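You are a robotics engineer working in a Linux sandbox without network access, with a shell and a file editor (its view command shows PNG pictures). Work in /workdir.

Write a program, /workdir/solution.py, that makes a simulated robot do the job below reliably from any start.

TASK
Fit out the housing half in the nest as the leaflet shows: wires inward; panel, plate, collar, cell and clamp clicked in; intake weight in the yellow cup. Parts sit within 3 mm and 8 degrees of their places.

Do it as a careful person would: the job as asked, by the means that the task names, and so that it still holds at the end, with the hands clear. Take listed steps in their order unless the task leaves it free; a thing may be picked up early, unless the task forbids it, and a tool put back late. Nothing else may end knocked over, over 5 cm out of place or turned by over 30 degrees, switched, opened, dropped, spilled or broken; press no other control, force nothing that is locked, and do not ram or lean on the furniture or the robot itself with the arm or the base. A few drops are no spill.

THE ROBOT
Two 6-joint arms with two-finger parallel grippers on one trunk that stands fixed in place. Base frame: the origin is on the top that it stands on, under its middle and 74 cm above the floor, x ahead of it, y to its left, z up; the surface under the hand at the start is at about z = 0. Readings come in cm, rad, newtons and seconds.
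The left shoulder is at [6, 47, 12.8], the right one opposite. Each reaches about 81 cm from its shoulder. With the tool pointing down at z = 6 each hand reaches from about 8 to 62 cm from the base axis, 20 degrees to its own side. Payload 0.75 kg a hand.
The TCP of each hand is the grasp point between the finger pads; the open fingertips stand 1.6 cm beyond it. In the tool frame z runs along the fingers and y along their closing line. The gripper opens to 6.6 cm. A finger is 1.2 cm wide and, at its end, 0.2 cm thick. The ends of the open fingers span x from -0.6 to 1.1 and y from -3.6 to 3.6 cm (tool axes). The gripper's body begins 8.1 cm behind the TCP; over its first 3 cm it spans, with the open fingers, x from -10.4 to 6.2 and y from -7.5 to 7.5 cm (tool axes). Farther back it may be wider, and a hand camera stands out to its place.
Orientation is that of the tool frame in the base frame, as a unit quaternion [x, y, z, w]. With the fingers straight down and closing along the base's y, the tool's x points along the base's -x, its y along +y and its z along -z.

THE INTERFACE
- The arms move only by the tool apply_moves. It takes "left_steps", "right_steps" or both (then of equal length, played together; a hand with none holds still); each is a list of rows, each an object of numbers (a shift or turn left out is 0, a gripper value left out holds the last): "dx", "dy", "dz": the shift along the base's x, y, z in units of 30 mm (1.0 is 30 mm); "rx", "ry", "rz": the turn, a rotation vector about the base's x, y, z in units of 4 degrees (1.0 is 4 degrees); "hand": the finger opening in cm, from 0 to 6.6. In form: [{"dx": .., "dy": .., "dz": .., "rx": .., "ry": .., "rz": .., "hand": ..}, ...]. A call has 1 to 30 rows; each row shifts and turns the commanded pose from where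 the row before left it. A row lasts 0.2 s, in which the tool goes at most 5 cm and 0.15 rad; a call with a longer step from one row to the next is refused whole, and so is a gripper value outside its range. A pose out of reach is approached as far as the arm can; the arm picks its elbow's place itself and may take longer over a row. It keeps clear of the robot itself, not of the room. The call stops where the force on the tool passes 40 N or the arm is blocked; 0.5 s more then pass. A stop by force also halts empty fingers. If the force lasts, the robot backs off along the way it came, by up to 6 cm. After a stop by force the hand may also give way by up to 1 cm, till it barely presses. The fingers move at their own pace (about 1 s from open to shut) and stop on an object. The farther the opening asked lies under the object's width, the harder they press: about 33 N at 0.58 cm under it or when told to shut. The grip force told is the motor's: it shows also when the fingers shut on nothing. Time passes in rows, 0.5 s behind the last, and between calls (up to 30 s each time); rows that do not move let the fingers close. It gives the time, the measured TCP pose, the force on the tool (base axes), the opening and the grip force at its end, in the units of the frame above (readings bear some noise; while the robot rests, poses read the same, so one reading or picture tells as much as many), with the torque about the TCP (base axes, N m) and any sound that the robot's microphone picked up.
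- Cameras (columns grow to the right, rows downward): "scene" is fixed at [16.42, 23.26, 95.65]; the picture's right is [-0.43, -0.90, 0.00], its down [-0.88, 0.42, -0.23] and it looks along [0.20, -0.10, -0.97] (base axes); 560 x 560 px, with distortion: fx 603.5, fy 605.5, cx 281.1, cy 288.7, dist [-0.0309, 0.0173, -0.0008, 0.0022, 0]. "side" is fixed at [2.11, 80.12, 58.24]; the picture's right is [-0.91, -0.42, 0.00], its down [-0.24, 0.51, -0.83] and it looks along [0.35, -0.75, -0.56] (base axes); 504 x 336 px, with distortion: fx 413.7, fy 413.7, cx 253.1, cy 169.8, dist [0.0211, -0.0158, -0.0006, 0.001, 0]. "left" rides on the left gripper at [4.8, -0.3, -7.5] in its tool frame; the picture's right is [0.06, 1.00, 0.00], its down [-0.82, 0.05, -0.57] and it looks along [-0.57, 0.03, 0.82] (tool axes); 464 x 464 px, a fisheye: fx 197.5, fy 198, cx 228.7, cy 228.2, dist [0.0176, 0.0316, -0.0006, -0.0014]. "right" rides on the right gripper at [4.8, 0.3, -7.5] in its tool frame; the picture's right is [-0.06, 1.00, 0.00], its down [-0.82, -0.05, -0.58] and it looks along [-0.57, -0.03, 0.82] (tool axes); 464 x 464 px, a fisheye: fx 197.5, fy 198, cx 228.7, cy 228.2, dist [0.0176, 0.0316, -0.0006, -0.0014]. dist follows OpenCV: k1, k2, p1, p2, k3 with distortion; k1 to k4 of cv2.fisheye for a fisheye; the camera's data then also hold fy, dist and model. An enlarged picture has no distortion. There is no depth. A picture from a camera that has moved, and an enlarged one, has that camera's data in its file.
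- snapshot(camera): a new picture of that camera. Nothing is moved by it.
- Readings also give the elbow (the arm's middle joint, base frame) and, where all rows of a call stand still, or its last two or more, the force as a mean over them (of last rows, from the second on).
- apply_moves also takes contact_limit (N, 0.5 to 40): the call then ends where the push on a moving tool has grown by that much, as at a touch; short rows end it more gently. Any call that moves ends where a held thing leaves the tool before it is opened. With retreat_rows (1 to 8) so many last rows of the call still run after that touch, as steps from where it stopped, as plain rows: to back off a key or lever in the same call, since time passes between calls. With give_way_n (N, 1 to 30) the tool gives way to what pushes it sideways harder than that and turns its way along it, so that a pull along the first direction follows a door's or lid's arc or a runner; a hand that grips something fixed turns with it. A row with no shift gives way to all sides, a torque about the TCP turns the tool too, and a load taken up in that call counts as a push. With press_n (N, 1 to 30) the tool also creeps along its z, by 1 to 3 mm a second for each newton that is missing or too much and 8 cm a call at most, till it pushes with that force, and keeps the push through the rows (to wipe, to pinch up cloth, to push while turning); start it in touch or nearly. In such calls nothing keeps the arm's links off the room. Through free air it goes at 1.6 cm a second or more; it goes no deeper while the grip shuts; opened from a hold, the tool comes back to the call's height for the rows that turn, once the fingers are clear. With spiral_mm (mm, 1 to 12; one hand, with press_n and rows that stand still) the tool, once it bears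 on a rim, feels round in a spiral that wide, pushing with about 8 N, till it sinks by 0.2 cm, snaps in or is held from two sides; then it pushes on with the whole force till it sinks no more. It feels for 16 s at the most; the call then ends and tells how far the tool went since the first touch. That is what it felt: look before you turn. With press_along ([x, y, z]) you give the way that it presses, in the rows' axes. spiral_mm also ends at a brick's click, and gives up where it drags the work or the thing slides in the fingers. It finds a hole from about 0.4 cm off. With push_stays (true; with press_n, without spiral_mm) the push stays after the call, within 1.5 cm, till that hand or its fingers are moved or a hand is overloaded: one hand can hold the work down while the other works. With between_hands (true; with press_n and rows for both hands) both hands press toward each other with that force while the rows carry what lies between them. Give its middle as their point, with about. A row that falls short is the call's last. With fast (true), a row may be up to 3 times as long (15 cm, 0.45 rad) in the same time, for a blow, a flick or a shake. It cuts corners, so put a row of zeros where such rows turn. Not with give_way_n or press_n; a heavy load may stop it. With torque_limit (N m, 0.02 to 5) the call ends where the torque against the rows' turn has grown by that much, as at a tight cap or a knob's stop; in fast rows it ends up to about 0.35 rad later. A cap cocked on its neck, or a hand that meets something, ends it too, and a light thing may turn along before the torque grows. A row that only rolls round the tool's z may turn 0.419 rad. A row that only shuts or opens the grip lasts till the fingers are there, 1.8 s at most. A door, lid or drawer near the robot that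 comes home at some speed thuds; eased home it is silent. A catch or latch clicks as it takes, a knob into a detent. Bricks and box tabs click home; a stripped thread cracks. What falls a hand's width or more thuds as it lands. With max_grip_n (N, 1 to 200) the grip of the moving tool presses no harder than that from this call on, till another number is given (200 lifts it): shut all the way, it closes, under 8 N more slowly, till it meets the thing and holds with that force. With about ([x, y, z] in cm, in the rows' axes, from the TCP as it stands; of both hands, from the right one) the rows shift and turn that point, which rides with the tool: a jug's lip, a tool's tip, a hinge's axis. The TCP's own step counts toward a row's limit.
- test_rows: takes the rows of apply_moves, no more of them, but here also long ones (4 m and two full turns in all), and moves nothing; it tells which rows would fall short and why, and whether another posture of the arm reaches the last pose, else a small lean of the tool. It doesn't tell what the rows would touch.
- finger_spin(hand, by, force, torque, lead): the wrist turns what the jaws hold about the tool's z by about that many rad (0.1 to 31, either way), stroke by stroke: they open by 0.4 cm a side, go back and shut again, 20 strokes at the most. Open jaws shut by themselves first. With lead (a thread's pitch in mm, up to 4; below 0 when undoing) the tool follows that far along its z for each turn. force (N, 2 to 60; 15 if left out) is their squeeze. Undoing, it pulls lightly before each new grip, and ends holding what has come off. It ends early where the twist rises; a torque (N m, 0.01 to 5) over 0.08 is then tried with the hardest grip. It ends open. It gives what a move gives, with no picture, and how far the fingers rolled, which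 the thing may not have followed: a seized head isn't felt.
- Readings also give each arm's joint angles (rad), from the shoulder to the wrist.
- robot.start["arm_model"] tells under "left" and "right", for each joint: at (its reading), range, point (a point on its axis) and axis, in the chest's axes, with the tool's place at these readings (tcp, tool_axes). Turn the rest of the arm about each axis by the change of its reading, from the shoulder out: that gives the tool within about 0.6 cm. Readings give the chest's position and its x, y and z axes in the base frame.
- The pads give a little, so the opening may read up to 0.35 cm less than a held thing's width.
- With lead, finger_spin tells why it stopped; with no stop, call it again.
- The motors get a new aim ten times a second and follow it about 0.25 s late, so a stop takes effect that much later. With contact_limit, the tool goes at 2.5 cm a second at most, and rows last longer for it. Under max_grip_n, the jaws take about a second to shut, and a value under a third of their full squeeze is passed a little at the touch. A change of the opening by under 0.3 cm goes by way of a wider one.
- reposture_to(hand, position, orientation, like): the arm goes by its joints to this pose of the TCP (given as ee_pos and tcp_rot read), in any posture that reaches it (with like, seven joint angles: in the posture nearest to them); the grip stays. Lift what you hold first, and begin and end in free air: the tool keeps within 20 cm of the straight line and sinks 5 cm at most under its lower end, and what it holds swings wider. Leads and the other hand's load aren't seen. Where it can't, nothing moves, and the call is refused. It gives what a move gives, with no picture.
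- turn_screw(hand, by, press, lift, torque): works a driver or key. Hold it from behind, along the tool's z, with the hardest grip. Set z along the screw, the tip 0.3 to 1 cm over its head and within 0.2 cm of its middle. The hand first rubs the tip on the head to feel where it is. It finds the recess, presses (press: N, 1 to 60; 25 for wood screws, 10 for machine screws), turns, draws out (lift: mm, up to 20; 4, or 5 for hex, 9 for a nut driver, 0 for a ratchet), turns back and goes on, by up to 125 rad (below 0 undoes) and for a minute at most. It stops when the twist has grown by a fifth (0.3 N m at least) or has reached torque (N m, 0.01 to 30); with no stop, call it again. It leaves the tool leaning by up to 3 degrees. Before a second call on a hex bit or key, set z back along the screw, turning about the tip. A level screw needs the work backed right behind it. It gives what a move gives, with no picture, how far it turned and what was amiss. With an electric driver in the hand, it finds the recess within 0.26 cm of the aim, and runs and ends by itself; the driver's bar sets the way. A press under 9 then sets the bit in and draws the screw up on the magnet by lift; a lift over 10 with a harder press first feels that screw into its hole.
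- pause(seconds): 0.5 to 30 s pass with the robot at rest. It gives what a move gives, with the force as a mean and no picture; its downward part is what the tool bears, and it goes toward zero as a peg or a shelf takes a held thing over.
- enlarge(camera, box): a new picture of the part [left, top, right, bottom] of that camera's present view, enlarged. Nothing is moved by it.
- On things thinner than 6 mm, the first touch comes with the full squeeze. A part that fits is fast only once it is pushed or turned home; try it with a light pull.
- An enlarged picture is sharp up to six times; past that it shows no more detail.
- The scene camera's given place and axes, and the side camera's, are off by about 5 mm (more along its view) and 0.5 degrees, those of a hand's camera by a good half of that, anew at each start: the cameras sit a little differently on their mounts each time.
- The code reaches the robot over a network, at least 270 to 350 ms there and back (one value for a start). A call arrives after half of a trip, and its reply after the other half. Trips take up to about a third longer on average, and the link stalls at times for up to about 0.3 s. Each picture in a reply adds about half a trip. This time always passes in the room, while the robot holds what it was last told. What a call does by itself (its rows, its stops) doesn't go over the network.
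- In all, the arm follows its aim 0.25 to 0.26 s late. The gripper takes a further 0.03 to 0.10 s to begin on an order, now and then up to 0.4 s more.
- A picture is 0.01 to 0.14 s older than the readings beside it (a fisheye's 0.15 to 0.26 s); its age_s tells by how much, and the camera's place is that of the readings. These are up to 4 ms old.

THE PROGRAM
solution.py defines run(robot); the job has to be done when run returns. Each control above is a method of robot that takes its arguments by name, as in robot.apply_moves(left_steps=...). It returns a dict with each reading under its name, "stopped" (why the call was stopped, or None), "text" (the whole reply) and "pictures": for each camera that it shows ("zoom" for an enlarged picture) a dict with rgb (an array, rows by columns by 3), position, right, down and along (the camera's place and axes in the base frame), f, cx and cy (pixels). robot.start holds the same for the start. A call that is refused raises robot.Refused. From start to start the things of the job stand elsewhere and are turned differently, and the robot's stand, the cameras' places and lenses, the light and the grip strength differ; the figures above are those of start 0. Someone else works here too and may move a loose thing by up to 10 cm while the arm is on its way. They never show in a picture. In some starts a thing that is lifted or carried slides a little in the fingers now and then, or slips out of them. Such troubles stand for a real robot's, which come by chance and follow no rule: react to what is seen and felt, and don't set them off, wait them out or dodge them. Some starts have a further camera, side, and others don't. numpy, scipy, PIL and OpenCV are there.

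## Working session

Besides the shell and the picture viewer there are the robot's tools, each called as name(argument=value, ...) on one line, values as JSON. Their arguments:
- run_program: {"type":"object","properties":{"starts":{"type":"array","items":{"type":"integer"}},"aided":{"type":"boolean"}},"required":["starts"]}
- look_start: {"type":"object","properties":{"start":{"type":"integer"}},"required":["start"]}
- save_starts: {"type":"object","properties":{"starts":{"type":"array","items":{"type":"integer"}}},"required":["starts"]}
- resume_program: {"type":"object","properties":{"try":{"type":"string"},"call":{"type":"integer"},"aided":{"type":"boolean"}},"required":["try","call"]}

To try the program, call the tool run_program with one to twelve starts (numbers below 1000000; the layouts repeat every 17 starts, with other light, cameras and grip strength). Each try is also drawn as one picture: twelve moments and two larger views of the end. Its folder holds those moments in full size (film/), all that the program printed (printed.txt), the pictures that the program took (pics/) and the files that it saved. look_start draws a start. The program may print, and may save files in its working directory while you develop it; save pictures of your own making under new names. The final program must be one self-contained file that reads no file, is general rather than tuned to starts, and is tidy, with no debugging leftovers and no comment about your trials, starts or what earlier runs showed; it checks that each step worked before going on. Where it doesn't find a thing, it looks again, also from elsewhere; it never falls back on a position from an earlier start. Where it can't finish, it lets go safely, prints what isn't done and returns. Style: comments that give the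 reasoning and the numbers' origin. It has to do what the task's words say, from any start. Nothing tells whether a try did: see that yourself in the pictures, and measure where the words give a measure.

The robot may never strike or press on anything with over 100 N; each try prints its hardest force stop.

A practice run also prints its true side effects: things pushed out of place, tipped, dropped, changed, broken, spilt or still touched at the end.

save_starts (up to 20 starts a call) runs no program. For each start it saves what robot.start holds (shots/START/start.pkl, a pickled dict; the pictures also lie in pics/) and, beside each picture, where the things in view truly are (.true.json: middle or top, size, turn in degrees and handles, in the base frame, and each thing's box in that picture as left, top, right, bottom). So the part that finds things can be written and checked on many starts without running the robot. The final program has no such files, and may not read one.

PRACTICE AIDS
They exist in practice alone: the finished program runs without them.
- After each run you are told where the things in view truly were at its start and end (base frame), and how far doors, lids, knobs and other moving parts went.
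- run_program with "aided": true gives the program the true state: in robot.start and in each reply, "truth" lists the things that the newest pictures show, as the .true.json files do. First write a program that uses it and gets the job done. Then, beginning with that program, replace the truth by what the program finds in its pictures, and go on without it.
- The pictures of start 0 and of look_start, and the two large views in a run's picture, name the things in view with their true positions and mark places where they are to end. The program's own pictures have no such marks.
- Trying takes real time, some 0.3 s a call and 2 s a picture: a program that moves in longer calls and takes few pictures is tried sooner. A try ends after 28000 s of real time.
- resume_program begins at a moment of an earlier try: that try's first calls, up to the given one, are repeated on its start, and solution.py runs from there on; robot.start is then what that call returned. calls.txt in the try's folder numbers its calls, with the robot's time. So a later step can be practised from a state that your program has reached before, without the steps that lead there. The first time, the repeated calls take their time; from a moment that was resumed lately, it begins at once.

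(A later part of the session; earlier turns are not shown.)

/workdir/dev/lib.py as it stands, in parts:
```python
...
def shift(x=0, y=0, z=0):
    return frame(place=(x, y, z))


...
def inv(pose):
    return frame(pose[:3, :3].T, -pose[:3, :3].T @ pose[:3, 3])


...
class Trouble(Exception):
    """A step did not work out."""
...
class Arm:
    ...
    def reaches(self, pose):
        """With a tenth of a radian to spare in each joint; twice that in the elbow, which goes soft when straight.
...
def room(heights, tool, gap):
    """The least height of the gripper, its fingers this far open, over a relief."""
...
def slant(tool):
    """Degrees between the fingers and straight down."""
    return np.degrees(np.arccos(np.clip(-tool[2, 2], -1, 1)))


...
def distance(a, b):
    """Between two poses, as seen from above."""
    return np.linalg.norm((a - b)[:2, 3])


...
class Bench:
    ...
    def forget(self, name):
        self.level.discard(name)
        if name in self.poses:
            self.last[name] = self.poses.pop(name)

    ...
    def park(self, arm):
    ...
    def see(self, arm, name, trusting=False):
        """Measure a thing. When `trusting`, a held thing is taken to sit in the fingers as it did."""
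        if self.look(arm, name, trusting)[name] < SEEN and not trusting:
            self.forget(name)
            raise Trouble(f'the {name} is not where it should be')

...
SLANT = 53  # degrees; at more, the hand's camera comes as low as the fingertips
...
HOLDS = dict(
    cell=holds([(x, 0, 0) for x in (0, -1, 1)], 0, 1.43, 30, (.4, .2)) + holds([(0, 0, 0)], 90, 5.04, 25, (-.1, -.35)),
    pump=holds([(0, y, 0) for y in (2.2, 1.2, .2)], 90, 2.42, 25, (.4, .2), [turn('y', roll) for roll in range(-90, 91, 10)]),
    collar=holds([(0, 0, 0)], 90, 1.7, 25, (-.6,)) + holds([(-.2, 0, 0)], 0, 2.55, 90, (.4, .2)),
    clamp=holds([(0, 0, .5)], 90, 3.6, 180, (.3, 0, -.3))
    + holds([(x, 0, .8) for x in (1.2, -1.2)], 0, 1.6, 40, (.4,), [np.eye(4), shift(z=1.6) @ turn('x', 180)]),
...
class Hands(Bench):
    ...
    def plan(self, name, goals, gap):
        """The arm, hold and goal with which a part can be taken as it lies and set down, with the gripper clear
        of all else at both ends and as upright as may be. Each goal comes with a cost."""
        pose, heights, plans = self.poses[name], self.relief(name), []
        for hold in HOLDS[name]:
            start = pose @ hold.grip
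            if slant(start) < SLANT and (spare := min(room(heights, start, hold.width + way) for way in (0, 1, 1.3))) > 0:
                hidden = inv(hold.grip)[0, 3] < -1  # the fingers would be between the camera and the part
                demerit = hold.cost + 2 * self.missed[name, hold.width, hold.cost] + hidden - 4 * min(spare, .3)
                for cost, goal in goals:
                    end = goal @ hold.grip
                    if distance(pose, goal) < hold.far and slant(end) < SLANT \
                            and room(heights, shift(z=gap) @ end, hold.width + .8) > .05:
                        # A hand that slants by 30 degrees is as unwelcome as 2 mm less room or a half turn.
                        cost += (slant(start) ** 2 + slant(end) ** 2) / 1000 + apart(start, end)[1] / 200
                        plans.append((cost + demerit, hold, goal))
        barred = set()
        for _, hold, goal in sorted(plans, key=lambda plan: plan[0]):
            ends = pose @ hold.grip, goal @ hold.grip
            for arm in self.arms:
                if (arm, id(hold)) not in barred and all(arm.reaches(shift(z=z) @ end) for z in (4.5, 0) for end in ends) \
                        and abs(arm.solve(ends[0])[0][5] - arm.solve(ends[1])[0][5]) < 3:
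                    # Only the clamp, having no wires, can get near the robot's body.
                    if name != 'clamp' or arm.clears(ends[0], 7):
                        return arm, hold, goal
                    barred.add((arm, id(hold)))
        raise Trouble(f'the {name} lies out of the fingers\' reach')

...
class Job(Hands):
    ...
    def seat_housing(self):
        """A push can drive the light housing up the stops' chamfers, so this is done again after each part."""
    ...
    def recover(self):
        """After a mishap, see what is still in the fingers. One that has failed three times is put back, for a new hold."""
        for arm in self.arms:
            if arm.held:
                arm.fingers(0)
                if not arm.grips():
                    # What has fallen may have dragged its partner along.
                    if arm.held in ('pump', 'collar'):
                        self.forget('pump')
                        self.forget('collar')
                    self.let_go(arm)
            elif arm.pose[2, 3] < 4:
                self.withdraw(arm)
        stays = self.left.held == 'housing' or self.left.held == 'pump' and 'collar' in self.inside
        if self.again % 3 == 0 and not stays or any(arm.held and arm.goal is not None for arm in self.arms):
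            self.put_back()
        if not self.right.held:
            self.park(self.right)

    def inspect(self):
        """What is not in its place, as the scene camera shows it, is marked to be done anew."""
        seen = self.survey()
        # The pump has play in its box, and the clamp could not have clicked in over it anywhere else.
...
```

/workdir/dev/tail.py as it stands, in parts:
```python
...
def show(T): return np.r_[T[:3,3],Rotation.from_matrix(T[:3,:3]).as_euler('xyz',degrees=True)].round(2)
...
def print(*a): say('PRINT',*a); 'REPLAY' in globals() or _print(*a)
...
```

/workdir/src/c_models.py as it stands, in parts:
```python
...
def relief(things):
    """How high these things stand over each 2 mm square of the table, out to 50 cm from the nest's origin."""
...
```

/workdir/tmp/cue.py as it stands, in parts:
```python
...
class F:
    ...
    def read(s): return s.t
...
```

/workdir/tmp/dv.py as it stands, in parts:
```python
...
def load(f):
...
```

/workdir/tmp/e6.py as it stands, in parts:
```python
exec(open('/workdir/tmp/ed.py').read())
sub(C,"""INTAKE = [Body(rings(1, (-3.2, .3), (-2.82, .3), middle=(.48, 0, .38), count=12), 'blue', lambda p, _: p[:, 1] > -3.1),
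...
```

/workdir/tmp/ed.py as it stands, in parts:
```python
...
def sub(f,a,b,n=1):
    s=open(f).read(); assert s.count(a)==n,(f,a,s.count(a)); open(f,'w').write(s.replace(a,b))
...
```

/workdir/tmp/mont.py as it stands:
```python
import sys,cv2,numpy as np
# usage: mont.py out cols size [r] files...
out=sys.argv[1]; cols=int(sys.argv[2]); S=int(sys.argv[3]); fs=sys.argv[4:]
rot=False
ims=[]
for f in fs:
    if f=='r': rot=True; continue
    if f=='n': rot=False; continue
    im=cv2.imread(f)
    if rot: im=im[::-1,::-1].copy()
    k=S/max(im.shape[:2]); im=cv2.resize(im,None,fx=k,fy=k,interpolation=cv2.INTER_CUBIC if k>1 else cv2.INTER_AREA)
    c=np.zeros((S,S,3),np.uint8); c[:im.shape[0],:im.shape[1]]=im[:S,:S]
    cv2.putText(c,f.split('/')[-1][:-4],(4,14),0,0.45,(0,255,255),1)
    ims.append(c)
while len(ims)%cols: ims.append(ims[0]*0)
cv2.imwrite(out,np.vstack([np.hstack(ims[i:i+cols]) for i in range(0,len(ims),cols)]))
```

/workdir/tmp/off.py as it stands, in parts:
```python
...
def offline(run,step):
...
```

```bash
cd /workdir && cat > tmp/pl1.py <<'EOF'
exec(open('/workdir/tmp/off.py').read())
for run,n,step in (('040_start130',208,'begin'),('040_start124',141,'begin')):
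    j=offline(run,step)
    name,poses,inside,goals=pickle.load(open(f'/workdir/runs/{run}/plan_{n}.pkl','rb'))
    j.poses,j.inside=poses,inside
    pose=poses[name]; heights=j.relief(name)
    print(run,name,show(pose),{k:show(v) for k,v in poses.items() if k in('housing',)})
    rows=[]
    for hold in HOLDS[name]:
        start=pose@hold.grip
        if slant(start)<SLANT:
            spare=min(room(heights,start,hold.width+w) for w in (0,1,1.3))
            for cost,goal in goals:
                end=goal@hold.grip
                if distance(pose,goal)<hold.far and slant(end)<SLANT:
                    r2=room(heights,shift(z=.15)@end,hold.width+.8)
                    ok=[all(arm.reaches(shift(z=z)@e) for z in(4.5,0) for e in(start,end)) for arm in j.arms] if spare>-.6 and r2>-.1 else None
                    rows.append((spare,r2,cost,hold.width,hold.cost,slant(start),slant(end),ok))
    rows.sort(key=lambda r:-min(r[0],r[1]))
    for r in rows[:14]: print([round(float(x),2) for x in r[:-1]],r[-1])
EOF
time python3 tmp/pl1.py; sed -n 170,216p runs/040_start130/log.txt | cut -c1-220
```

```text
040_start130 panel [  7.43  14.39  -2.79 -90.42   1.85   0.94] {'housing': array([ 0.03,  0.06,  0.  ,  0.  ,  0.  , -2.09])}
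[-0.01, 0.4, 8.0, 5.64, 1.3, 1.9, 0.0] [True, False]
[-0.01, 0.4, 13.2, 5.64, 1.3, 1.9, 0.0] [True, False]
[-0.01, 0.4, 13.2, 5.64, 1.3, 1.9, 0.0] [True, False]
[-0.01, 0.4, 13.2, 5.64, 1.3, 1.9, 0.0] [True, False]
[-0.01, 0.4, 8.0, 5.64, 1.3, 1.9, 0.0] [True, False]
[-0.01, 0.4, 13.2, 5.64, 1.3, 1.9, 0.0] [True, False]
[-0.01, 0.4, 13.2, 5.64, 1.3, 1.9, 0.0] [True, False]
[-0.01, 0.4, 13.2, 5.64, 1.3, 1.9, 0.0] [True, False]
[-0.01, 0.4, 8.0, 5.64, 0.9, 1.9, 0.0] [True, False]
[-0.01, 0.4, 13.2, 5.64, 0.9, 1.9, 0.0] [True, False]
[-0.01, 0.4, 13.2, 5.64, 0.9, 1.9, 0.0] [True, False]
[-0.01, 0.4, 13.2, 5.64, 0.9, 1.9, 0.0] [True, False]
[-0.01, 0.4, 8.0, 5.64, 0.9, 1.9, 0.0] [True, False]
[-0.01, 0.4, 13.2, 5.64, 0.9, 1.9, 0.0] [True, False]
040_start124 cell [  1.82   6.58  -0.33   0.   -14.34 -75.39] {'housing': array([ 0.07,  0.08,  0.  ,  0.  ,  0.  , -2.19])}
[-0.09, 1.25, 0.0, 1.43, 0.9, 10.66, 25.0] [True, False]
[-0.09, 1.4, 0.0, 1.43, 0.6, 19.34, 5.0] [True, False]
[-0.09, 1.4, 0.0, 1.43, 0.6, 19.34, 5.0] [True, False]
[-0.09, 1.36, 0.0, 1.43, 0.6, 24.34, 10.0] [True, False]
[-0.09, 1.36, 0.0, 1.43, 0.6, 24.34, 10.0] [True, False]
[-0.1, 1.28, 0.0, 1.43, 0.9, 5.66, 20.0] [True, False]
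[-0.1, 1.28, 0.0, 1.43, 0.9, 5.66, 20.0] [True, False]
[-0.11, 1.32, 0.0, 1.43, 0.6, 29.34, 15.0] [True, False]
[-0.11, 1.32, 0.0, 1.43, 0.6, 29.34, 15.0] [True, False]
[-0.12, 1.44, 0.0, 1.43, 0.6, 14.34, 0.0] [True, False]
[-0.12, 1.44, 0.0, 1.43, 0.6, 14.34, 0.0] [True, False]
[-0.12, 1.28, 0.0, 1.43, 0.6, 34.34, 20.0] [True, False]
[-0.12, 1.25, 0.0, 1.43, 0.6, 34.34, 20.0] [True, False]
[-0.12, 1.32, 0.0, 1.43, 0.9, 0.66, 15.0] [True, False]
171 plan panel [   0.21   12.5    -1.55 -132.14   -7.54  -13.62]
171 plan left 5.64 tip [-0.   0.1  0.4] slant 23 20 goal [  8.  14.  -3. -90.   0.   0.]
174 fit 108 v1 housing 0.85/221 [ 0.01 -0.03 -0.    0.   -0.02 -2.19] | nest 0.59/47 [ 0.24 -0.18  0.12  0.03 -0.4   0.33]
174 fit 109 v1 housing 0.85/221 [ 0.01 -0.03 -0.    0.01 -0.01 -2.19] | nest 0.59/47 [ 0.24 -0.18  0.11  0.03 -0.42  0.34]
174 fit 110 v1 housing 0.85/221 [ 0.01 -0.03 -0.    0.   -0.02 -2.2 ] | nest 0.60/48 [ 0.24 -0.18  0.12  0.03 -0.4   0.35]
174 fit 111 v1 housing 0.85/221 [ 0.01 -0.03 -0.    0.   -0.02 -2.18] | nest 0.59/47 [ 0.24 -0.18  0.12  0.03 -0.4   0.33]
174 fit 112 v1 housing 0.85/221 [ 0.01 -0.03 -0.    0.01 -0.01 -2.19] | nest 0.59/47 [ 0.24 -0.18  0.11  0.03 -0.42  0.34]
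174 fit 113 v1 housing 0.85/221 [ 0.01 -0.03 -0.    0.   -0.02 -2.2 ] | nest 0.60/48 [ 0.24 -0.18  0.12  0.03 -0.4   0.35]
175 fit 114 v2 housing 0.82/336 [ 0.02 -0.    0.01  0.09 -0.05 -2.  ] | panel 0.82/191 [   0.2    12.51   -1.58 -132.24   -6.76  -14.62] | nest 0.62/123 [ 0.    0.07 -0.01 -0.45 -0.09  0.19]
176 settle 1 [ 0.11 -0.09  0.13]
177 fit 115 v1 housing 0.87/213 [-0.   -0.03 -0.    0.04 -0.03 -2.27] | nest 0.61/57 [-0.03 -0.05 -0.    0.22 -0.06 -0.11]
177 fit 116 v1 housing 0.87/213 [ 0.   -0.03 -0.    0.04 -0.03 -2.27] | nest 0.62/58 [-0.03 -0.05 -0.    0.22 -0.05 -0.11]
177 fit 117 v1 housing 0.87/213 [-0.   -0.03 -0.    0.04 -0.03 -2.27] | nest 0.61/57 [-0.03 -0.05 -0.    0.22 -0.06 -0.11]
177 fit 118 v1 housing 0.87/213 [ 0.   -0.03 -0.    0.04 -0.03 -2.27] | nest 0.62/58 [-0.03 -0.05 -0.    0.22 -0.05 -0.11]
177 fit 119 v1 housing 0.87/213 [ 0.   -0.03 -0.    0.04 -0.03 -2.27] | nest 0.62/58 [-0.03 -0.05 -0.    0.22 -0.05 -0.11]
177 fit 120 v1 housing 0.87/213 [ 0.   -0.03 -0.    0.04 -0.03 -2.27] | nest 0.62/58 [-0.03 -0.05 -0.    0.22 -0.05 -0.11]
178 fit 121 v2 housing 0.85/338 [ 0.02 -0.    0.    0.11  0.03 -2.15] | panel 0.89/213 [   0.26   12.51   -1.57 -132.6    -6.57  -14.46] | nest 0.74/143 [-0.05  0.02  0.02  0.1  -0.04  0.04]
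180 settle 2 [-0.05  0.02  0.05]
181 fingers left 0 -> 5.44 tip [ 0.31 12.66 -1.8  -7.13 22.44 72.69]
185 fit 122 v1 housing 0.87/58 [ 0.03  0.03  0.    0.1   0.05 -2.3 ] | nest 0.78/89 [ 0.12 -0.05 -0.12 -0.26 -0.05 -0.26]
186 fit 123 v2 housing 0.87/58 [ 0.03  0.04  0.01  0.13  0.06 -2.24] | panel 0.91/192 [  7.24  14.4   -0.17 -88.07  -1.18   2.18] | nest 0.78/147 [ 0.03 -0.01 -0.03 -0.29 -0.02 -0.12]
187 settle 1 [0.09 0.12 0.19]
188 fit 124 v1 housing 0.90/55 [ 0.03  0.04  0.    0.08  0.02 -2.27] | nest 0.73/83 [-0.02 -0.    0.03  0.09 -0.04  0.04]
189 fit 125 v2 housing 0.90/55 [ 0.02  0.04  0.    0.08  0.02 -2.23] | panel 0.89/193 [  7.57  14.58  -0.96 -89.93  -0.33   0.5 ] | nest 0.72/134 [ 0.02 -0.02 -0.    0.03 -0.06 -0.07]
193 settle 4 [-0.01  0.04  0.03]
194 fingers left 6.44 -> 6.44 tip [  7.29  14.5   -2.61   1.85 -18.95  86.32]
201 TEXT None every row is in reach
203 fit 126 v1 housing 0.24/17 [ 0.02  0.05 -0.   -0.04  0.02 -2.18] | nest 0.85/77 [-0.11  0.32  0.01  0.81  0.89 -0.03]
203 fit 127 v1 housing 0.38/27 [-0.   -1.08 -0.    0.06  0.   -2.23] | nest 0.80/77 [-0.14  0.26  0.11  1.    0.75 -0.04]
205 TEXT None every row is in reach
207 fit 128 v1 housing 0.80/99 [ 0.03  0.07  0.   -0.03 -0.03 -2.07] | nest 0.49/43 [-0.12 -0.18  0.03 -0.39 -0.3   0.09]
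207 fit 129 v1 housing 0.43/65 [ 0.05  0.21  0.   -0.04 -0.04 -1.85] | nest 0.18/17 [-0.06  0.69  0.04 -0.04 -0.27  0.09]
207 fit 130 v1 housing 0.80/99 [ 0.03  0.07  0.   -0.03 -0.03 -2.07] | nest 0.49/43 [-0.12 -0.18  0.03 -0.39 -0.3   0.09]
207 fit 131 v1 housing 0.80/99 [ 0.03  0.07  0.   -0.03 -0.03 -2.08] | nest 0.49/43 [-0.12 -0.18  0.04 -0.38 -0.3   0.09]
207 fit 132 v1 housing 0.79/98 [ 0.03  0.06  0.   -0.03 -0.03 -2.09] | nest 0.51/44 [-0.12 -0.17  0.04 -0.4  -0.29  0.08]
208 fit 133 v3 panel 0.68/263 [ 7.37 14.37 -2.6  98.49  1.9   1.  ]
208 fit 134 v3 panel 0.67/262 [  7.38  14.37  -2.6  -81.5    1.94   0.95]
208 fit 135 v3 panel 0.72/279 [ 7.43 14.39 -2.79 89.58  1.85  0.94]
208 fit 136 v3 panel 0.69/268 [  7.42  14.39  -2.79 -90.43   1.9    0.96]
208 fit 137 v3 panel 0.54/207 [  7.02  14.32  -1.88 119.28   4.39  -2.06]
208 fit 138 v3 panel 0.52/197 [  7.02  14.32  -1.87 -60.39   4.39  -2.26]
208 fit 139 v3 panel 0.67/261 [ 7.37 14.37 -2.6  98.63  1.87  1.09]
208 fit 140 v3 panel 0.68/263 [  7.37  14.37  -2.59 -81.31   1.75   1.18]
208 fit 141 v3 panel 0.45/179 [  7.58  14.42  -2.88 -93.17 -20.18  -0.1 ]
208 fit 142 v3 panel 0.45/180 [  7.58  14.42  -2.88  86.86 -20.23  -0.03]
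208 plan panel [  7.43  14.39  -2.79 -90.42   1.85   0.94]
208 PRINT seat_panel the panel lies out of the fingers' reach
real	2m42.935s
user	2m42.431s
sys	0m0.246s
```

```bash
cd /workdir && sed -n 148,171p runs/040_start124/log.txt | cut -c1-220; tail -30 runs/040_start124/calls.txt | head -0; ls runs/040_start124/pics | tail -15; cat tmp/cp.py | head -20
```

```text
122 settle 1 [-0.11  0.03  0.09]
123 fingers left 0 -> 4.88 tip [ 5.95  3.47 -0.01 -0.22 -1.58  0.04]
125 TEXT stopped in row 13 (left hand): the held thing left the tool; the commanded pose is now the measured one stopped in row 13 (left hand): the held thing left the tool; the commanded pose is now the measured one
125 PRINT seat_cell stopped in row 13 (left hand): the held thing left the tool; the commanded pose is now the measured one
126 fingers left 0 -> 0.0 tip [ 0.59  4.85  3.93  0.21 -1.43 31.54]
127 fingers left 5.84 -> 5.81 tip [ 0.61  4.84  3.93  0.22 -1.43 31.54]
134 TEXT None every row is in reach
136 fit 113 v1 housing 0.32/78 [-0.01 -0.5   0.   -0.   -0.01  0.32] | nest 0.77/134 [ 0.29  0.17  0.02  0.24 -0.04 -0.21]
136 fit 114 v1 housing 0.62/160 [ 0.05 -0.02  0.01 -0.1  -0.04 -2.11] | nest 0.78/132 [ 0.29  0.19  0.05  0.24 -0.03 -0.22]
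138 TEXT None every row is in reach
140 fit 115 v1 housing 0.83/271 [ 0.07  0.08  0.01 -0.04  0.02 -2.19] | nest 0.77/126 [-0.33 -0.21 -0.01  0.01 -0.31  0.26]
141 fit 116 v3 cell 0.73/258 [  1.83   6.58  -0.33  -7.55 -14.52 -75.44]
141 fit 117 v3 cell 0.73/256 [  1.83   6.59  -0.34  -7.5  -14.62 -75.33]
141 fit 118 v3 cell 0.73/258 [  1.82   6.58  -0.33   1.87 -14.6  -75.35]
141 fit 119 v3 cell 0.61/217 [  1.76   6.56  -0.27   5.77 -11.41 -72.9 ]
141 fit 120 v3 cell 0.75/262 [  1.82   6.58  -0.33   2.21 -14.34 -75.39]
141 fit 121 v3 cell 0.69/244 [  1.8    6.58  -0.35  11.34 -14.43 -74.5 ]
141 fit 122 v3 cell 0.64/225 [  1.81   6.54  -0.46  -3.7  -18.75 -74.46]
141 fit 123 v3 cell 0.45/157 [  1.65   6.56  -0.05  -0.36   1.19 -71.83]
141 fit 124 v3 cell 0.70/248 [  1.74   6.58  -0.24   4.13 -18.25 -78.34]
141 fit 125 v3 cell 0.64/225 [  1.82   6.53  -0.48   5.64 -18.94 -74.6 ]
141 plan cell [  1.82   6.58  -0.33   0.   -14.34 -75.39]
141 PRINT seat_cell the cell lies out of the fingers' reach
141 plan cell [  1.82   6.58  -0.33   0.   -14.34 -75.39]
162_zoom.png
165_left.json
165_left.png
166_zoom.json
166_zoom.png
169_left.json
169_left.png
170_zoom.json
170_zoom.png
174_scene.json
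174_scene.png
175_zoom.json
175_zoom.png
176_zoom.json
176_zoom.png
"""cp.py cols size run:call[,call..] ... : montage of the pictures of these calls"""
import sys,glob,pickle,subprocess
fs=[]
for a in sys.argv[3:]:
    run,calls=a.split(':'); d=sorted(glob.glob('/workdir/runs/'+run+'*'),key=len)[0]
    C=pickle.load(open(d+'/calls.pkl','rb')); off=int(open(d+'/first').read()) if glob.glob(d+'/first') else 0
    files=sorted((f for f in glob.glob(d+'/pics/*.png') if '/000_' not in f),key=lambda f:int(f.split('/')[-1].split('_')[0]))
    pc=[i+off for i,c in enumerate(C) if i and not isinstance(c[2],str) and c[2]['pictures']]; w=dict(zip(pc,files[-len(pc):]))
    for c in calls.split(','):
        c=int(c); k=pc[c] if c<0 else max(x for x in pc if x<=c); fs.append(w[k])
subprocess.run(['python3','/workdir/tmp/mont.py','/workdir/tmp/m.png',sys.argv[1],sys.argv[2],'r']+fs)
```

```bash
cd /workdir && cat src/b_vision.py; cat tmp/ed.py
```

```text
# ---------------------------------------------------------------- seeing
# A thing is found by laying the edges of its model over the pictures. Each edge names a tint: a measure
# of colour that is greater on its inner side than on its outer side.
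def blackness(rgb):
    """Black is dark and has no hue, while the mat is as dark but green, in the shade too. Red against blue counts
    less, for a warm or cool cast shifts it. Past 85, about where the mat lies, all is equally far from black."""
    red, green, blue = cv2.split(cv2.GaussianBlur(rgb, (0, 0), .7))
    grey = (red + green + blue) / 3
    return -np.minimum(np.hypot(250 * (green - grey), 55 * (red - blue)) / (grey + 15) + grey / 2, 85)


def mix(*weights):
    return lambda rgb: rgb @ np.float32(weights)


TINTS = dict(blue=mix(-1, 0, 1), brown=mix(1, -.5, -.5), yellow=mix(0, 1, -1), dark=mix(-.5, -.5, 0), black=blackness,
             white=lambda rgb: rgb.min(2), grey=lambda rgb: -np.ptp(rgb, axis=2),
             purple=lambda rgb: np.maximum(rgb[..., 2] - rgb[..., 1], 0))
STEP = 25  # grey levels; no edge counts for more, so that many fair edges outweigh a few glaring ones
Edges = namedtuple('Edges', 'points normals tints names')
# The things named may move together, by a twist in the frame `pivot` that has the covariance `spread`.
Freedom = namedtuple('Freedom', 'names pivot spread')
Match = namedtuple('Match', 'poses shares counts moves spreads')


class View:
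    """A picture with its lens and the pose of its camera."""

    def __init__(self, picture):
        self.rgb = picture['rgb']
        self.focal = np.array([picture['f'], picture.get('fy', picture['f'])])
        self.centre = np.array([picture['cx'], picture['cy']])
        self.dist = picture.get('dist')
        self.fisheye = picture.get('model') == 'fisheye'
        u, _, v = np.linalg.svd(np.column_stack([picture[k] for k in ('right', 'down', 'along')]))
        self.told = self.pose = frame(u @ v, picture['position'])
        self.hiders = []  # (model, pose) of things that only stand in the way
        self.channels = {}

    def channel(self, tint, blur=0):
        key = tint, round(blur, 1)
        if key not in self.channels:
            self.channels[key] = cv2.GaussianBlur(self.channel(tint), (0, 0), blur) if key[1] else TINTS[tint](np.float32(self.rgb))
        return self.channels[key]

    def project(self, points):
        seen, k = put(inv(self.pose), points), self.dist
        if self.fisheye:
            radius = np.hypot(seen[..., 0], seen[..., 1]) + 1e-9
            angle = np.arctan2(radius, seen[..., 2])
            flat = seen[..., :2] * (angle * np.polyval([*k[3::-1], 1], angle ** 2) / radius)[..., None]
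        else:
            flat = seen[..., :2] / np.maximum(seen[..., 2:], 1e-2)
            if k is not None:
                x, y = flat[..., 0], flat[..., 1]
                r2 = x * x + y * y
                gain = np.polyval([k[4], k[1], k[0], 1], r2)
                flat = np.stack([x * gain + 2 * k[2] * x * y + k[3] * (r2 + 2 * x * x),
                                 y * gain + 2 * k[3] * x * y + k[2] * (r2 + 2 * y * y)], -1)
        return flat * self.focal + self.centre

    def shows(self, pixels):
        inside = ((pixels > 4) & (pixels < np.array(self.rgb.shape[1::-1]) - 5)).all(-1)
        # A fisheye's picture is a disc that just fits the frame.
        return inside & (not self.fisheye or np.linalg.norm(pixels - self.centre, axis=-1) < .475 * len(self.rgb))

    def scale(self, points):
        """Pixels for a centimetre at these points."""
        return self.focal[0] / np.median(np.linalg.norm(np.atleast_2d(points) - self.pose[:3, 3], axis=1))


def sample(image, pixels):
    pixels = pixels.astype(np.float32)
    return cv2.remap(image, pixels[..., 0], pixels[..., 1], cv2.INTER_LINEAR, borderMode=cv2.BORDER_REPLICATE)


def along_path(path, eye, spacing, least):
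    """Points on a path that look evenly spread from the eye, and its direction at each."""
    legs = np.diff(path, axis=0)
    run = np.r_[0, np.cumsum(np.linalg.norm(np.cross(legs, unit(path[1:] - eye)), axis=1) + 1e-9)]
    count = max(int(run[-1] / spacing), least)
    at = (np.arange(count) + .5) * run[-1] / count
    leg = np.searchsorted(run, at) - 1
    return path[leg] + legs[leg] * ((at - run[leg]) / np.diff(run)[leg])[:, None], unit(legs[leg])


class Body:
    """A convex piece. With a tint, its outline is an edge where `keep` says so. It hides what is behind it,
    and, unless it is hollow, what is in it."""

    def __init__(self, corners, tint=None, keep=None, hollow=False):
        self.corners, self.tint, self.keep, self.hollow = np.asarray(corners, float), tint, keep, hollow
        self.planes = np.unique(ConvexHull(self.corners).equations.round(5), axis=0)
        self.middle = self.corners.mean(0)

    def edge(self, eye, spacing):
        rays = self.corners - eye
        ahead = unit(self.middle - eye)
        across = np.linalg.svd(ahead[None])[2][1:]
        flat = rays @ across.T / np.maximum(rays @ ahead, 1e-2)[:, None]
        rim = cv2.convexHull(np.float32(1000 * flat), returnPoints=False)[:, 0]
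        points, tangent = along_path(self.corners[np.r_[rim, rim[0]]], eye, spacing, 8)
        outward = unit(np.cross(tangent, points - eye))
        outward *= np.sign(((points - self.middle) * outward).sum(1))[:, None]
        return points, tangent, outward, self.keep(points, eye) if self.keep else np.ones(len(points), bool)

    def crossed(self, points, eye, margin, first):
        """Which lines of sight pass through the body, from `first` cm in front of their point on."""
        height = points @ self.planes[:, :3].T + self.planes[:, 3] - margin
        slope = unit(eye - points) @ self.planes[:, :3].T + 1e-9
        meet = -height / slope
        enter = np.where(slope < 0, meet, first).max(1)
        leave = np.where(slope > 0, meet, np.inf).min(1)
        return (enter < leave) & (enter < np.linalg.norm(eye - points, axis=1)) & ~(self.hollow & (height < 0).all(1))


class Line:
    """The edge of a flat top, with the drop on its right. It counts only where it faces away
    from the eye, for on the near side top and flank have the same colour."""

    def __init__(self, corners, tint):
        self.corners, self.tint = np.asarray(corners, float), tint

    def edge(self, eye, spacing):
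        points, tangent = along_path(self.corners, eye, spacing, 2)
        side, sight = unit(np.cross(tangent, UP)), unit(points - eye)
        outward = unit(np.cross(tangent, sight))
        outward *= np.sign(((side + UP) * outward).sum(1))[:, None]
        return points, tangent, outward, ((side * sight).sum(1) > -.03) & (sight @ UP < 0)


class Ring:
    """The edge of a band round the y axis of a cylinder; the band ends toward +y or -y, as `way` says."""

    def __init__(self, corners, tint, way):
        self.corners, self.tint, self.way = np.vstack([corners, corners[:1]]), tint, way

    def edge(self, eye, spacing):
        points, tangent = along_path(self.corners, eye, spacing, 8)
        facing = (unit(points * [1, 0, 1]) * unit(eye - points)).sum(1)
        return points, tangent, np.tile([0., self.way, 0], (len(points), 1)), facing > .3


def edges_of(view, poses, spacing):
    """The edges that a view should show of the things at these poses, about `spacing` pixels apart."""
    eye, found = view.pose[:3, 3], []
    for name, pose in poses.items():
        local_eye = put(inv(pose), eye)
        for piece in MODELS[name]:
            if piece.tint:
                distance = np.linalg.norm(piece.corners - local_eye, axis=1).mean()
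                points, tangent, outward, keep = piece.edge(local_eye, spacing * distance / view.focal[0])
                found.append((put(pose, points[keep]), tangent[keep] @ pose[:3, :3].T, outward[keep] @ pose[:3, :3].T,
                              *(np.full(keep.sum(), label) for label in (piece.tint, name, id(piece)))))
    found = [np.concatenate(column) for column in zip(*found)]
    # An edge seen nearly end-on has no clear direction in the picture.
    keep = view.shows(view.project(found[0])) & (np.abs((unit(found[0] - eye) * found[1]).sum(1)) < .97)
    points, tangent, outward, tints, names, owner = (column[keep] for column in found)
    pixels, keep = view.project(points), np.ones(len(points), bool)
    normals = unit((view.project(points + .01 * tangent) - pixels)[:, ::-1] * [1, -1])
    normals *= np.sign((normals * (view.project(points + .01 * outward) - pixels)).sum(1))[:, None]
    for name, model, pose in [(n, MODELS[n], p) for n, p in poses.items()] + [('', *hider) for hider in view.hiders]:
        local, local_eye, own = put(inv(pose), points), put(inv(pose), eye), names == name
        for body in model:
            if isinstance(body, Body):
                # Pieces of one colour melt into one outline, whichever is in front.
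                melts = own & (tints == body.tint)
                for which, margin, first in ((melts, -.01, -9), (own & ~melts, -.01, .1), (~own, .08, .3)):
                    which = which & keep & (~own if body.hollow else owner != id(body))
                    if which.any():
                        keep[which] = ~body.crossed(local[which], local_eye, margin, first)
    return Edges(points[keep], normals[keep], tints[keep], names[keep])


def nearest_steps(view, edges, reach):
    """For each edge point, the best step in its tint within `reach` pixels across it, and a weight."""
    blur = max(1, reach / 6)
    across = np.arange(-reach - 3 * blur, reach + 3 * blur + .01, .5)
    pixels, normals = view.project(edges.points), edges.normals
    profile = np.zeros((len(pixels), len(across)), np.float32)
    for tint in set(edges.tints):
        own = edges.tints == tint
        line = pixels[own, None] + across[:, None] * normals[own, None]
        for aside in (-1.2, 0, 1.2):
            profile[own] += sample(view.channel(tint), line + aside * normals[own, None, ::-1] * [1, -1]) / 3
    fall = -2 * gaussian_filter1d(profile, 2 * blur, axis=1, order=1)
    before, here, after = fall[:, :-2], fall[:, 1:-1], fall[:, 2:]
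    peaks = (here > before) & (here >= after) & (np.abs(across[1:-1]) <= reach)
    score = np.where(peaks, here * np.exp(-.5 * (across[1:-1] / reach) ** 2), 0)
    best = np.arange(len(pixels)), score.argmax(1)
    curve = np.minimum(before[best] - 2 * here[best] + after[best], -1e-6)
    offset = across[1:-1][best[1]] + .5 * np.clip(.5 * (before[best] - after[best]) / curve, -1, 1)
    # The grain makes falls of up to about 2 grey levels a pixel.
    weight = np.clip((np.where(score[best] > 0, here[best], 0) * blur - 2) / 5, 0, 1)
    return pixels + normals * offset[:, None], weight


def evidence(view, poses, pivot, moves, grain):
    """How well the view shows these things after each of many moves (twists in the frame `pivot`, about
    `grain` cm apart): the sum of the steps across their edges, and the number of edge points."""
    width = max(1, grain * view.scale([pose[:3, 3] for pose in poses.values()]))
    edges = edges_of(view, poses, 1.5 * width)
    turns = Rotation.from_rotvec(moves[:, 3:]).as_matrix()
    score, stride = np.zeros(len(moves)), len(edges.points) // 300 + 1
    for tint in set(edges.tints[::stride]):
        own = np.flatnonzero(edges.tints[::stride] == tint) * stride
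        image = view.channel(tint, .5 * width)
        local = put(inv(pivot), edges.points[own])
        pixels = view.project(put(pivot, local @ turns.transpose(0, 2, 1) + moves[:, None, :3]))
        aside = .8 * width * edges.normals[own]
        score += np.clip(sample(image, pixels - aside) - sample(image, pixels + aside), -STEP, STEP).sum(1)
    return score, len(edges.points[::stride])


def search(view, poses, pivot, moves, grain):
    """The best of these moves; none, if the view would show next to nothing of the things."""
    score, count = evidence(view, poses, pivot, moves, grain)
    return moves[score.argmax()] * (count >= 5)


def hunt(views, name, guesses, shifts, grain):
    """Guesses at a thing's pose, each after the shift (in the first camera's axes) that suits the views best,
    in the order of their merit. Dividing by the root of the count is fair to long and short outlines."""
    axes, ranked = views[0].pose[:3, :3], []
    for guess in guesses:
        scores, counts = zip(*(evidence(view, {name: guess}, frame(axes), shifts, grain) for view in views))
        score = np.sum(scores, axis=0) / np.sqrt(sum(counts) + 1)
        ranked.append((score.max(), shift(*axes @ shifts[score.argmax(), :3]) @ guess))
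    return [pose for _, pose in sorted(ranked, key=lambda entry: -entry[0])]


def lattice(spans, steps):
    """All twists within +-spans, at these steps."""
    axes = [np.arange(-round(span / step), round(span / step) + 1) * step for span, step in zip(spans, steps)]
    return np.stack(np.meshgrid(*axes), -1).reshape(-1, 6)


def fit(views, poses, freedoms, reaches, moves=None):
    """Move the things, as their freedoms allow, till their edges lie on those of the views. `reaches` are the
    ever shorter distances (cm) at which edges are sought. A thing's share is that of its edges that agree."""
    def placed(moves):
        now = dict(poses)
        for (names, pivot, _), move in zip(freedoms, moves):
            now.update({name: pivot @ twist(move) @ inv(pivot) @ now[name] for name in names})
        return now

    moves = np.zeros((len(freedoms), 6)) if moves is None else np.array(moves)
    stiffness = block_diag(*(np.linalg.inv(freedom.spread) for freedom in freedoms))
    for reach in reaches:
        then, marks = placed(moves), []
        for view in views:
            edges = edges_of(view, then, 4)
            if len(edges.points):
                scale = view.scale(edges.points)
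                pixels = np.clip(reach * scale, 2, 30)
                marks.append((view, edges, scale, pixels, *nearest_steps(view, edges, pixels)))
        for _ in range(3):
            now, information, pull = placed(moves), stiffness.copy(), stiffness @ moves.ravel()
            agreeing, expected = Counter(), Counter()
            for view, edges, scale, pixels, hits, weight in marks:
                points = edges.points.copy()
                for name in poses:
                    points[edges.names == name] = put(now[name] @ inv(then[name]), points[edges.names == name])
                miss, *nudged = (((view.project(points + d) - hits) * edges.normals).sum(1) for d in 1e-3 * np.eye(4, 3, -1))
                rise = (np.transpose(nudged) - miss[:, None]) / 1e-3
                slope = np.hstack([part @ pivot[:3, :3] * np.isin(edges.names, list(names))[:, None]
                                   for names, pivot, _ in freedoms for part in (rise, np.cross(points - pivot[:3, 3], rise))])
                # Edges are good to half a pixel, models to 0.2 mm; neighbours on an edge err together.
                noise = max(np.hypot(.5, .02 * scale), pixels / 3)
                trust = .3 * weight / (1 + (miss / noise) ** 2) ** 2 / noise ** 2
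                information += slope.T * trust @ slope
                pull += slope.T @ (trust * miss)
                agreeing.update(edges.names[(weight > .2) & (np.abs(miss) < np.hypot(1, .05 * scale))])
                expected.update(edges.names)
            moves = moves - np.linalg.solve(information, pull).reshape(-1, 6)
    spread = np.linalg.inv(information)
    return Match(placed(moves), {name: agreeing[name] / max(expected[name], 1) for name in poses}, agreeing, moves,
                 [spread[i:i + 6, i:i + 6] for i in range(0, len(spread), 6)])


def fit_best(views, name, guesses, spread, reaches):
    """One thing's pose and share, from the guess that ends best: most edges that agree, and few that do not.
    The spread is about the thing's own origin, in the outer axes."""
    matches = [fit(views, {name: pose}, [Freedom([name], shift(*pose[:3, 3]), spread)], reaches) for pose in guesses]
    best = max(matches, key=lambda match: match.counts[name] * match.shares[name] ** 2)
    return best.poses[name], best.shares[name]


def spread_of(cm, degrees):
    return np.diag(np.r_[np.broadcast_to(cm, 3), np.radians(np.broadcast_to(degrees, 3))] ** 2)


def spots(view, tint, shape, height, area, cell, turns, most):
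    """The likeliest level poses, best first, of a flat shape that stands out in a tint at this height.
    `shape` lists polygons, each with 1 (solid) or 0 (a hole); `area` is (x0, x1, y0, y1)."""
    xs, ys = np.arange(area[0], area[1], cell), np.arange(area[2], area[3], cell)
    plan = np.stack(np.broadcast_arrays(xs[None], ys[:, None], height), -1)
    pixels = view.project(plan)
    image = sample(view.channel(tint, .4 * cell * view.scale(plan[len(ys) // 2, len(xs) // 2])), pixels)
    half = int(max(np.linalg.norm(polygon, axis=1).max() for polygon, _ in shape) / cell) + 5
    best, best_turn = np.full(image.shape, -np.inf), np.zeros(image.shape)
    for degrees in turns:
        mask = np.zeros((2 * half + 1,) * 2, np.uint8)
        for polygon, solid in shape:
            cv2.fillPoly(mask, [np.int32(16 * (np.array(polygon) @ turn('z', degrees)[:2, :2].T / cell + half))], solid, shift=4)
        band = cv2.dilate(mask, np.ones((7, 7), np.uint8)) - mask
        inner, outer = (cv2.filter2D(image, -1, np.float32(part / part.sum())) for part in (mask, band))
        # Contrast over the unevenness within and around: a stray bright thing then scores low.
        uneven = sum(cv2.filter2D(image ** 2, -1, np.float32(part / part.sum())) for part in (mask, band)) - inner ** 2 - outer ** 2
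        score = (inner - outer) / np.sqrt(np.maximum(uneven, 0) + 25)
        best_turn[score > best], best = degrees, np.maximum(score, best)
    best[~view.shows(pixels)] = -np.inf
    found = []
    for _ in range(most):
        row, column = np.unravel_index(best.argmax(), best.shape)
        found.append(shift(xs[column], ys[row], height) @ turn('z', best_turn[row, column]))
        best[np.hypot(xs - xs[column], (ys - ys[row])[:, None]) < .5 * half * cell] = -np.inf
    return found
A,B,C,D,E_,F,G=['/workdir/src/'+x for x in('a_geom.py','b_vision.py','c_models.py','d_arm.py','e_look.py','f_hands.py','g_job.py')]
def sub(f,a,b,n=1):
    s=open(f).read(); assert s.count(a)==n,(f,a,s.count(a)); open(f,'w').write(s.replace(a,b))
def between(f,a,b,new):
    s=open(f).read(); i=s.index(a); j=s.index(b,i) if b else len(s); open(f,'w').write(s[:i]+new+s[j:])
```

```bash
cd /workdir && cp -r src src_v8 && cat > tmp/e1.py <<'EOF'
exec(open('/workdir/tmp/ed.py').read())
sub(F,"""            if slant(start) < SLANT and (spare := min(room(heights, start, hold.width + way) for way in (0, 1, 1.3))) > 0:
                hidden = inv(hold.grip)[0, 3] < -1  # the fingers would be between the camera and the part
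                demerit = hold.cost + 2 * self.missed[name, hold.width, hold.cost] + hidden - 4 * min(spare, .3)
""","""            # Poses and relief are good to 2 mm, so fingers that seem to graze by less may be tried, at a cost.
            if slant(start) < SLANT and (spare := min(room(heights, start, hold.width + way) for way in (0, 1, 1.3))) > -.2:
                hidden = inv(hold.grip)[0, 3] < -1  # the fingers would be between the camera and the part
                demerit = hold.cost + 2 * self.missed[name, hold.width, hold.cost] + hidden
                demerit -= 4 * min(spare, .3) + 30 * min(spare, 0)
""")
sub(F,"""        raise Trouble(f'the {name} lies out of the fingers\\' reach')""","""        self.forget(name)
        raise Trouble(f'no hold is free on the {name}')""")
sub(G,"""        if not self.right.held:
            self.park(self.right)

    def inspect""","""        if not self.right.held:
            self.park(self.right)
        if 'housing' in self.last and 'housing' not in self.poses:
            self.seat_housing()

    def inspect""")
EOF
python3 tmp/e1.py; cat src/*.py | awk '{ if (length($0)>125) n++ } END {print n}'; for f in src/*.py; do awk -v f=$f '{ if (length($0)>125) print f":"NR": "length($0) }' $f; done | tr '\n' ' '
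```

```text
28
src/b_vision.py:45: 132 src/b_vision.py:269: 126 src/b_vision.py:307: 129 src/b_vision.py:311: 132 src/c_models.py:56: 132 src/c_models.py:57: 126 src/c_models.py:83: 131 src/c_models.py:106: 140 src/c_models.py:125: 130 src/c_models.py:146: 136 src/d_arm.py:122: 126 src/d_arm.py:157: 132 src/d_arm.py:197: 128 src/d_arm.py:214: 131 src/d_arm.py:219: 143 src/e_look.py:148: 132 src/e_look.py:175: 127 src/e_look.py:242: 129 src/e_look.py:254: 126 src/e_look.py:284: 136 src/e_look.py:285: 127 src/e_look.py:312: 136 src/f_hands.py:30: 131 src/f_hands.py:31: 136 src/f_hands.py:38: 126 src/f_hands.py:42: 128 src/g_job.py:43: 129 src/g_job.py:54: 132 
```

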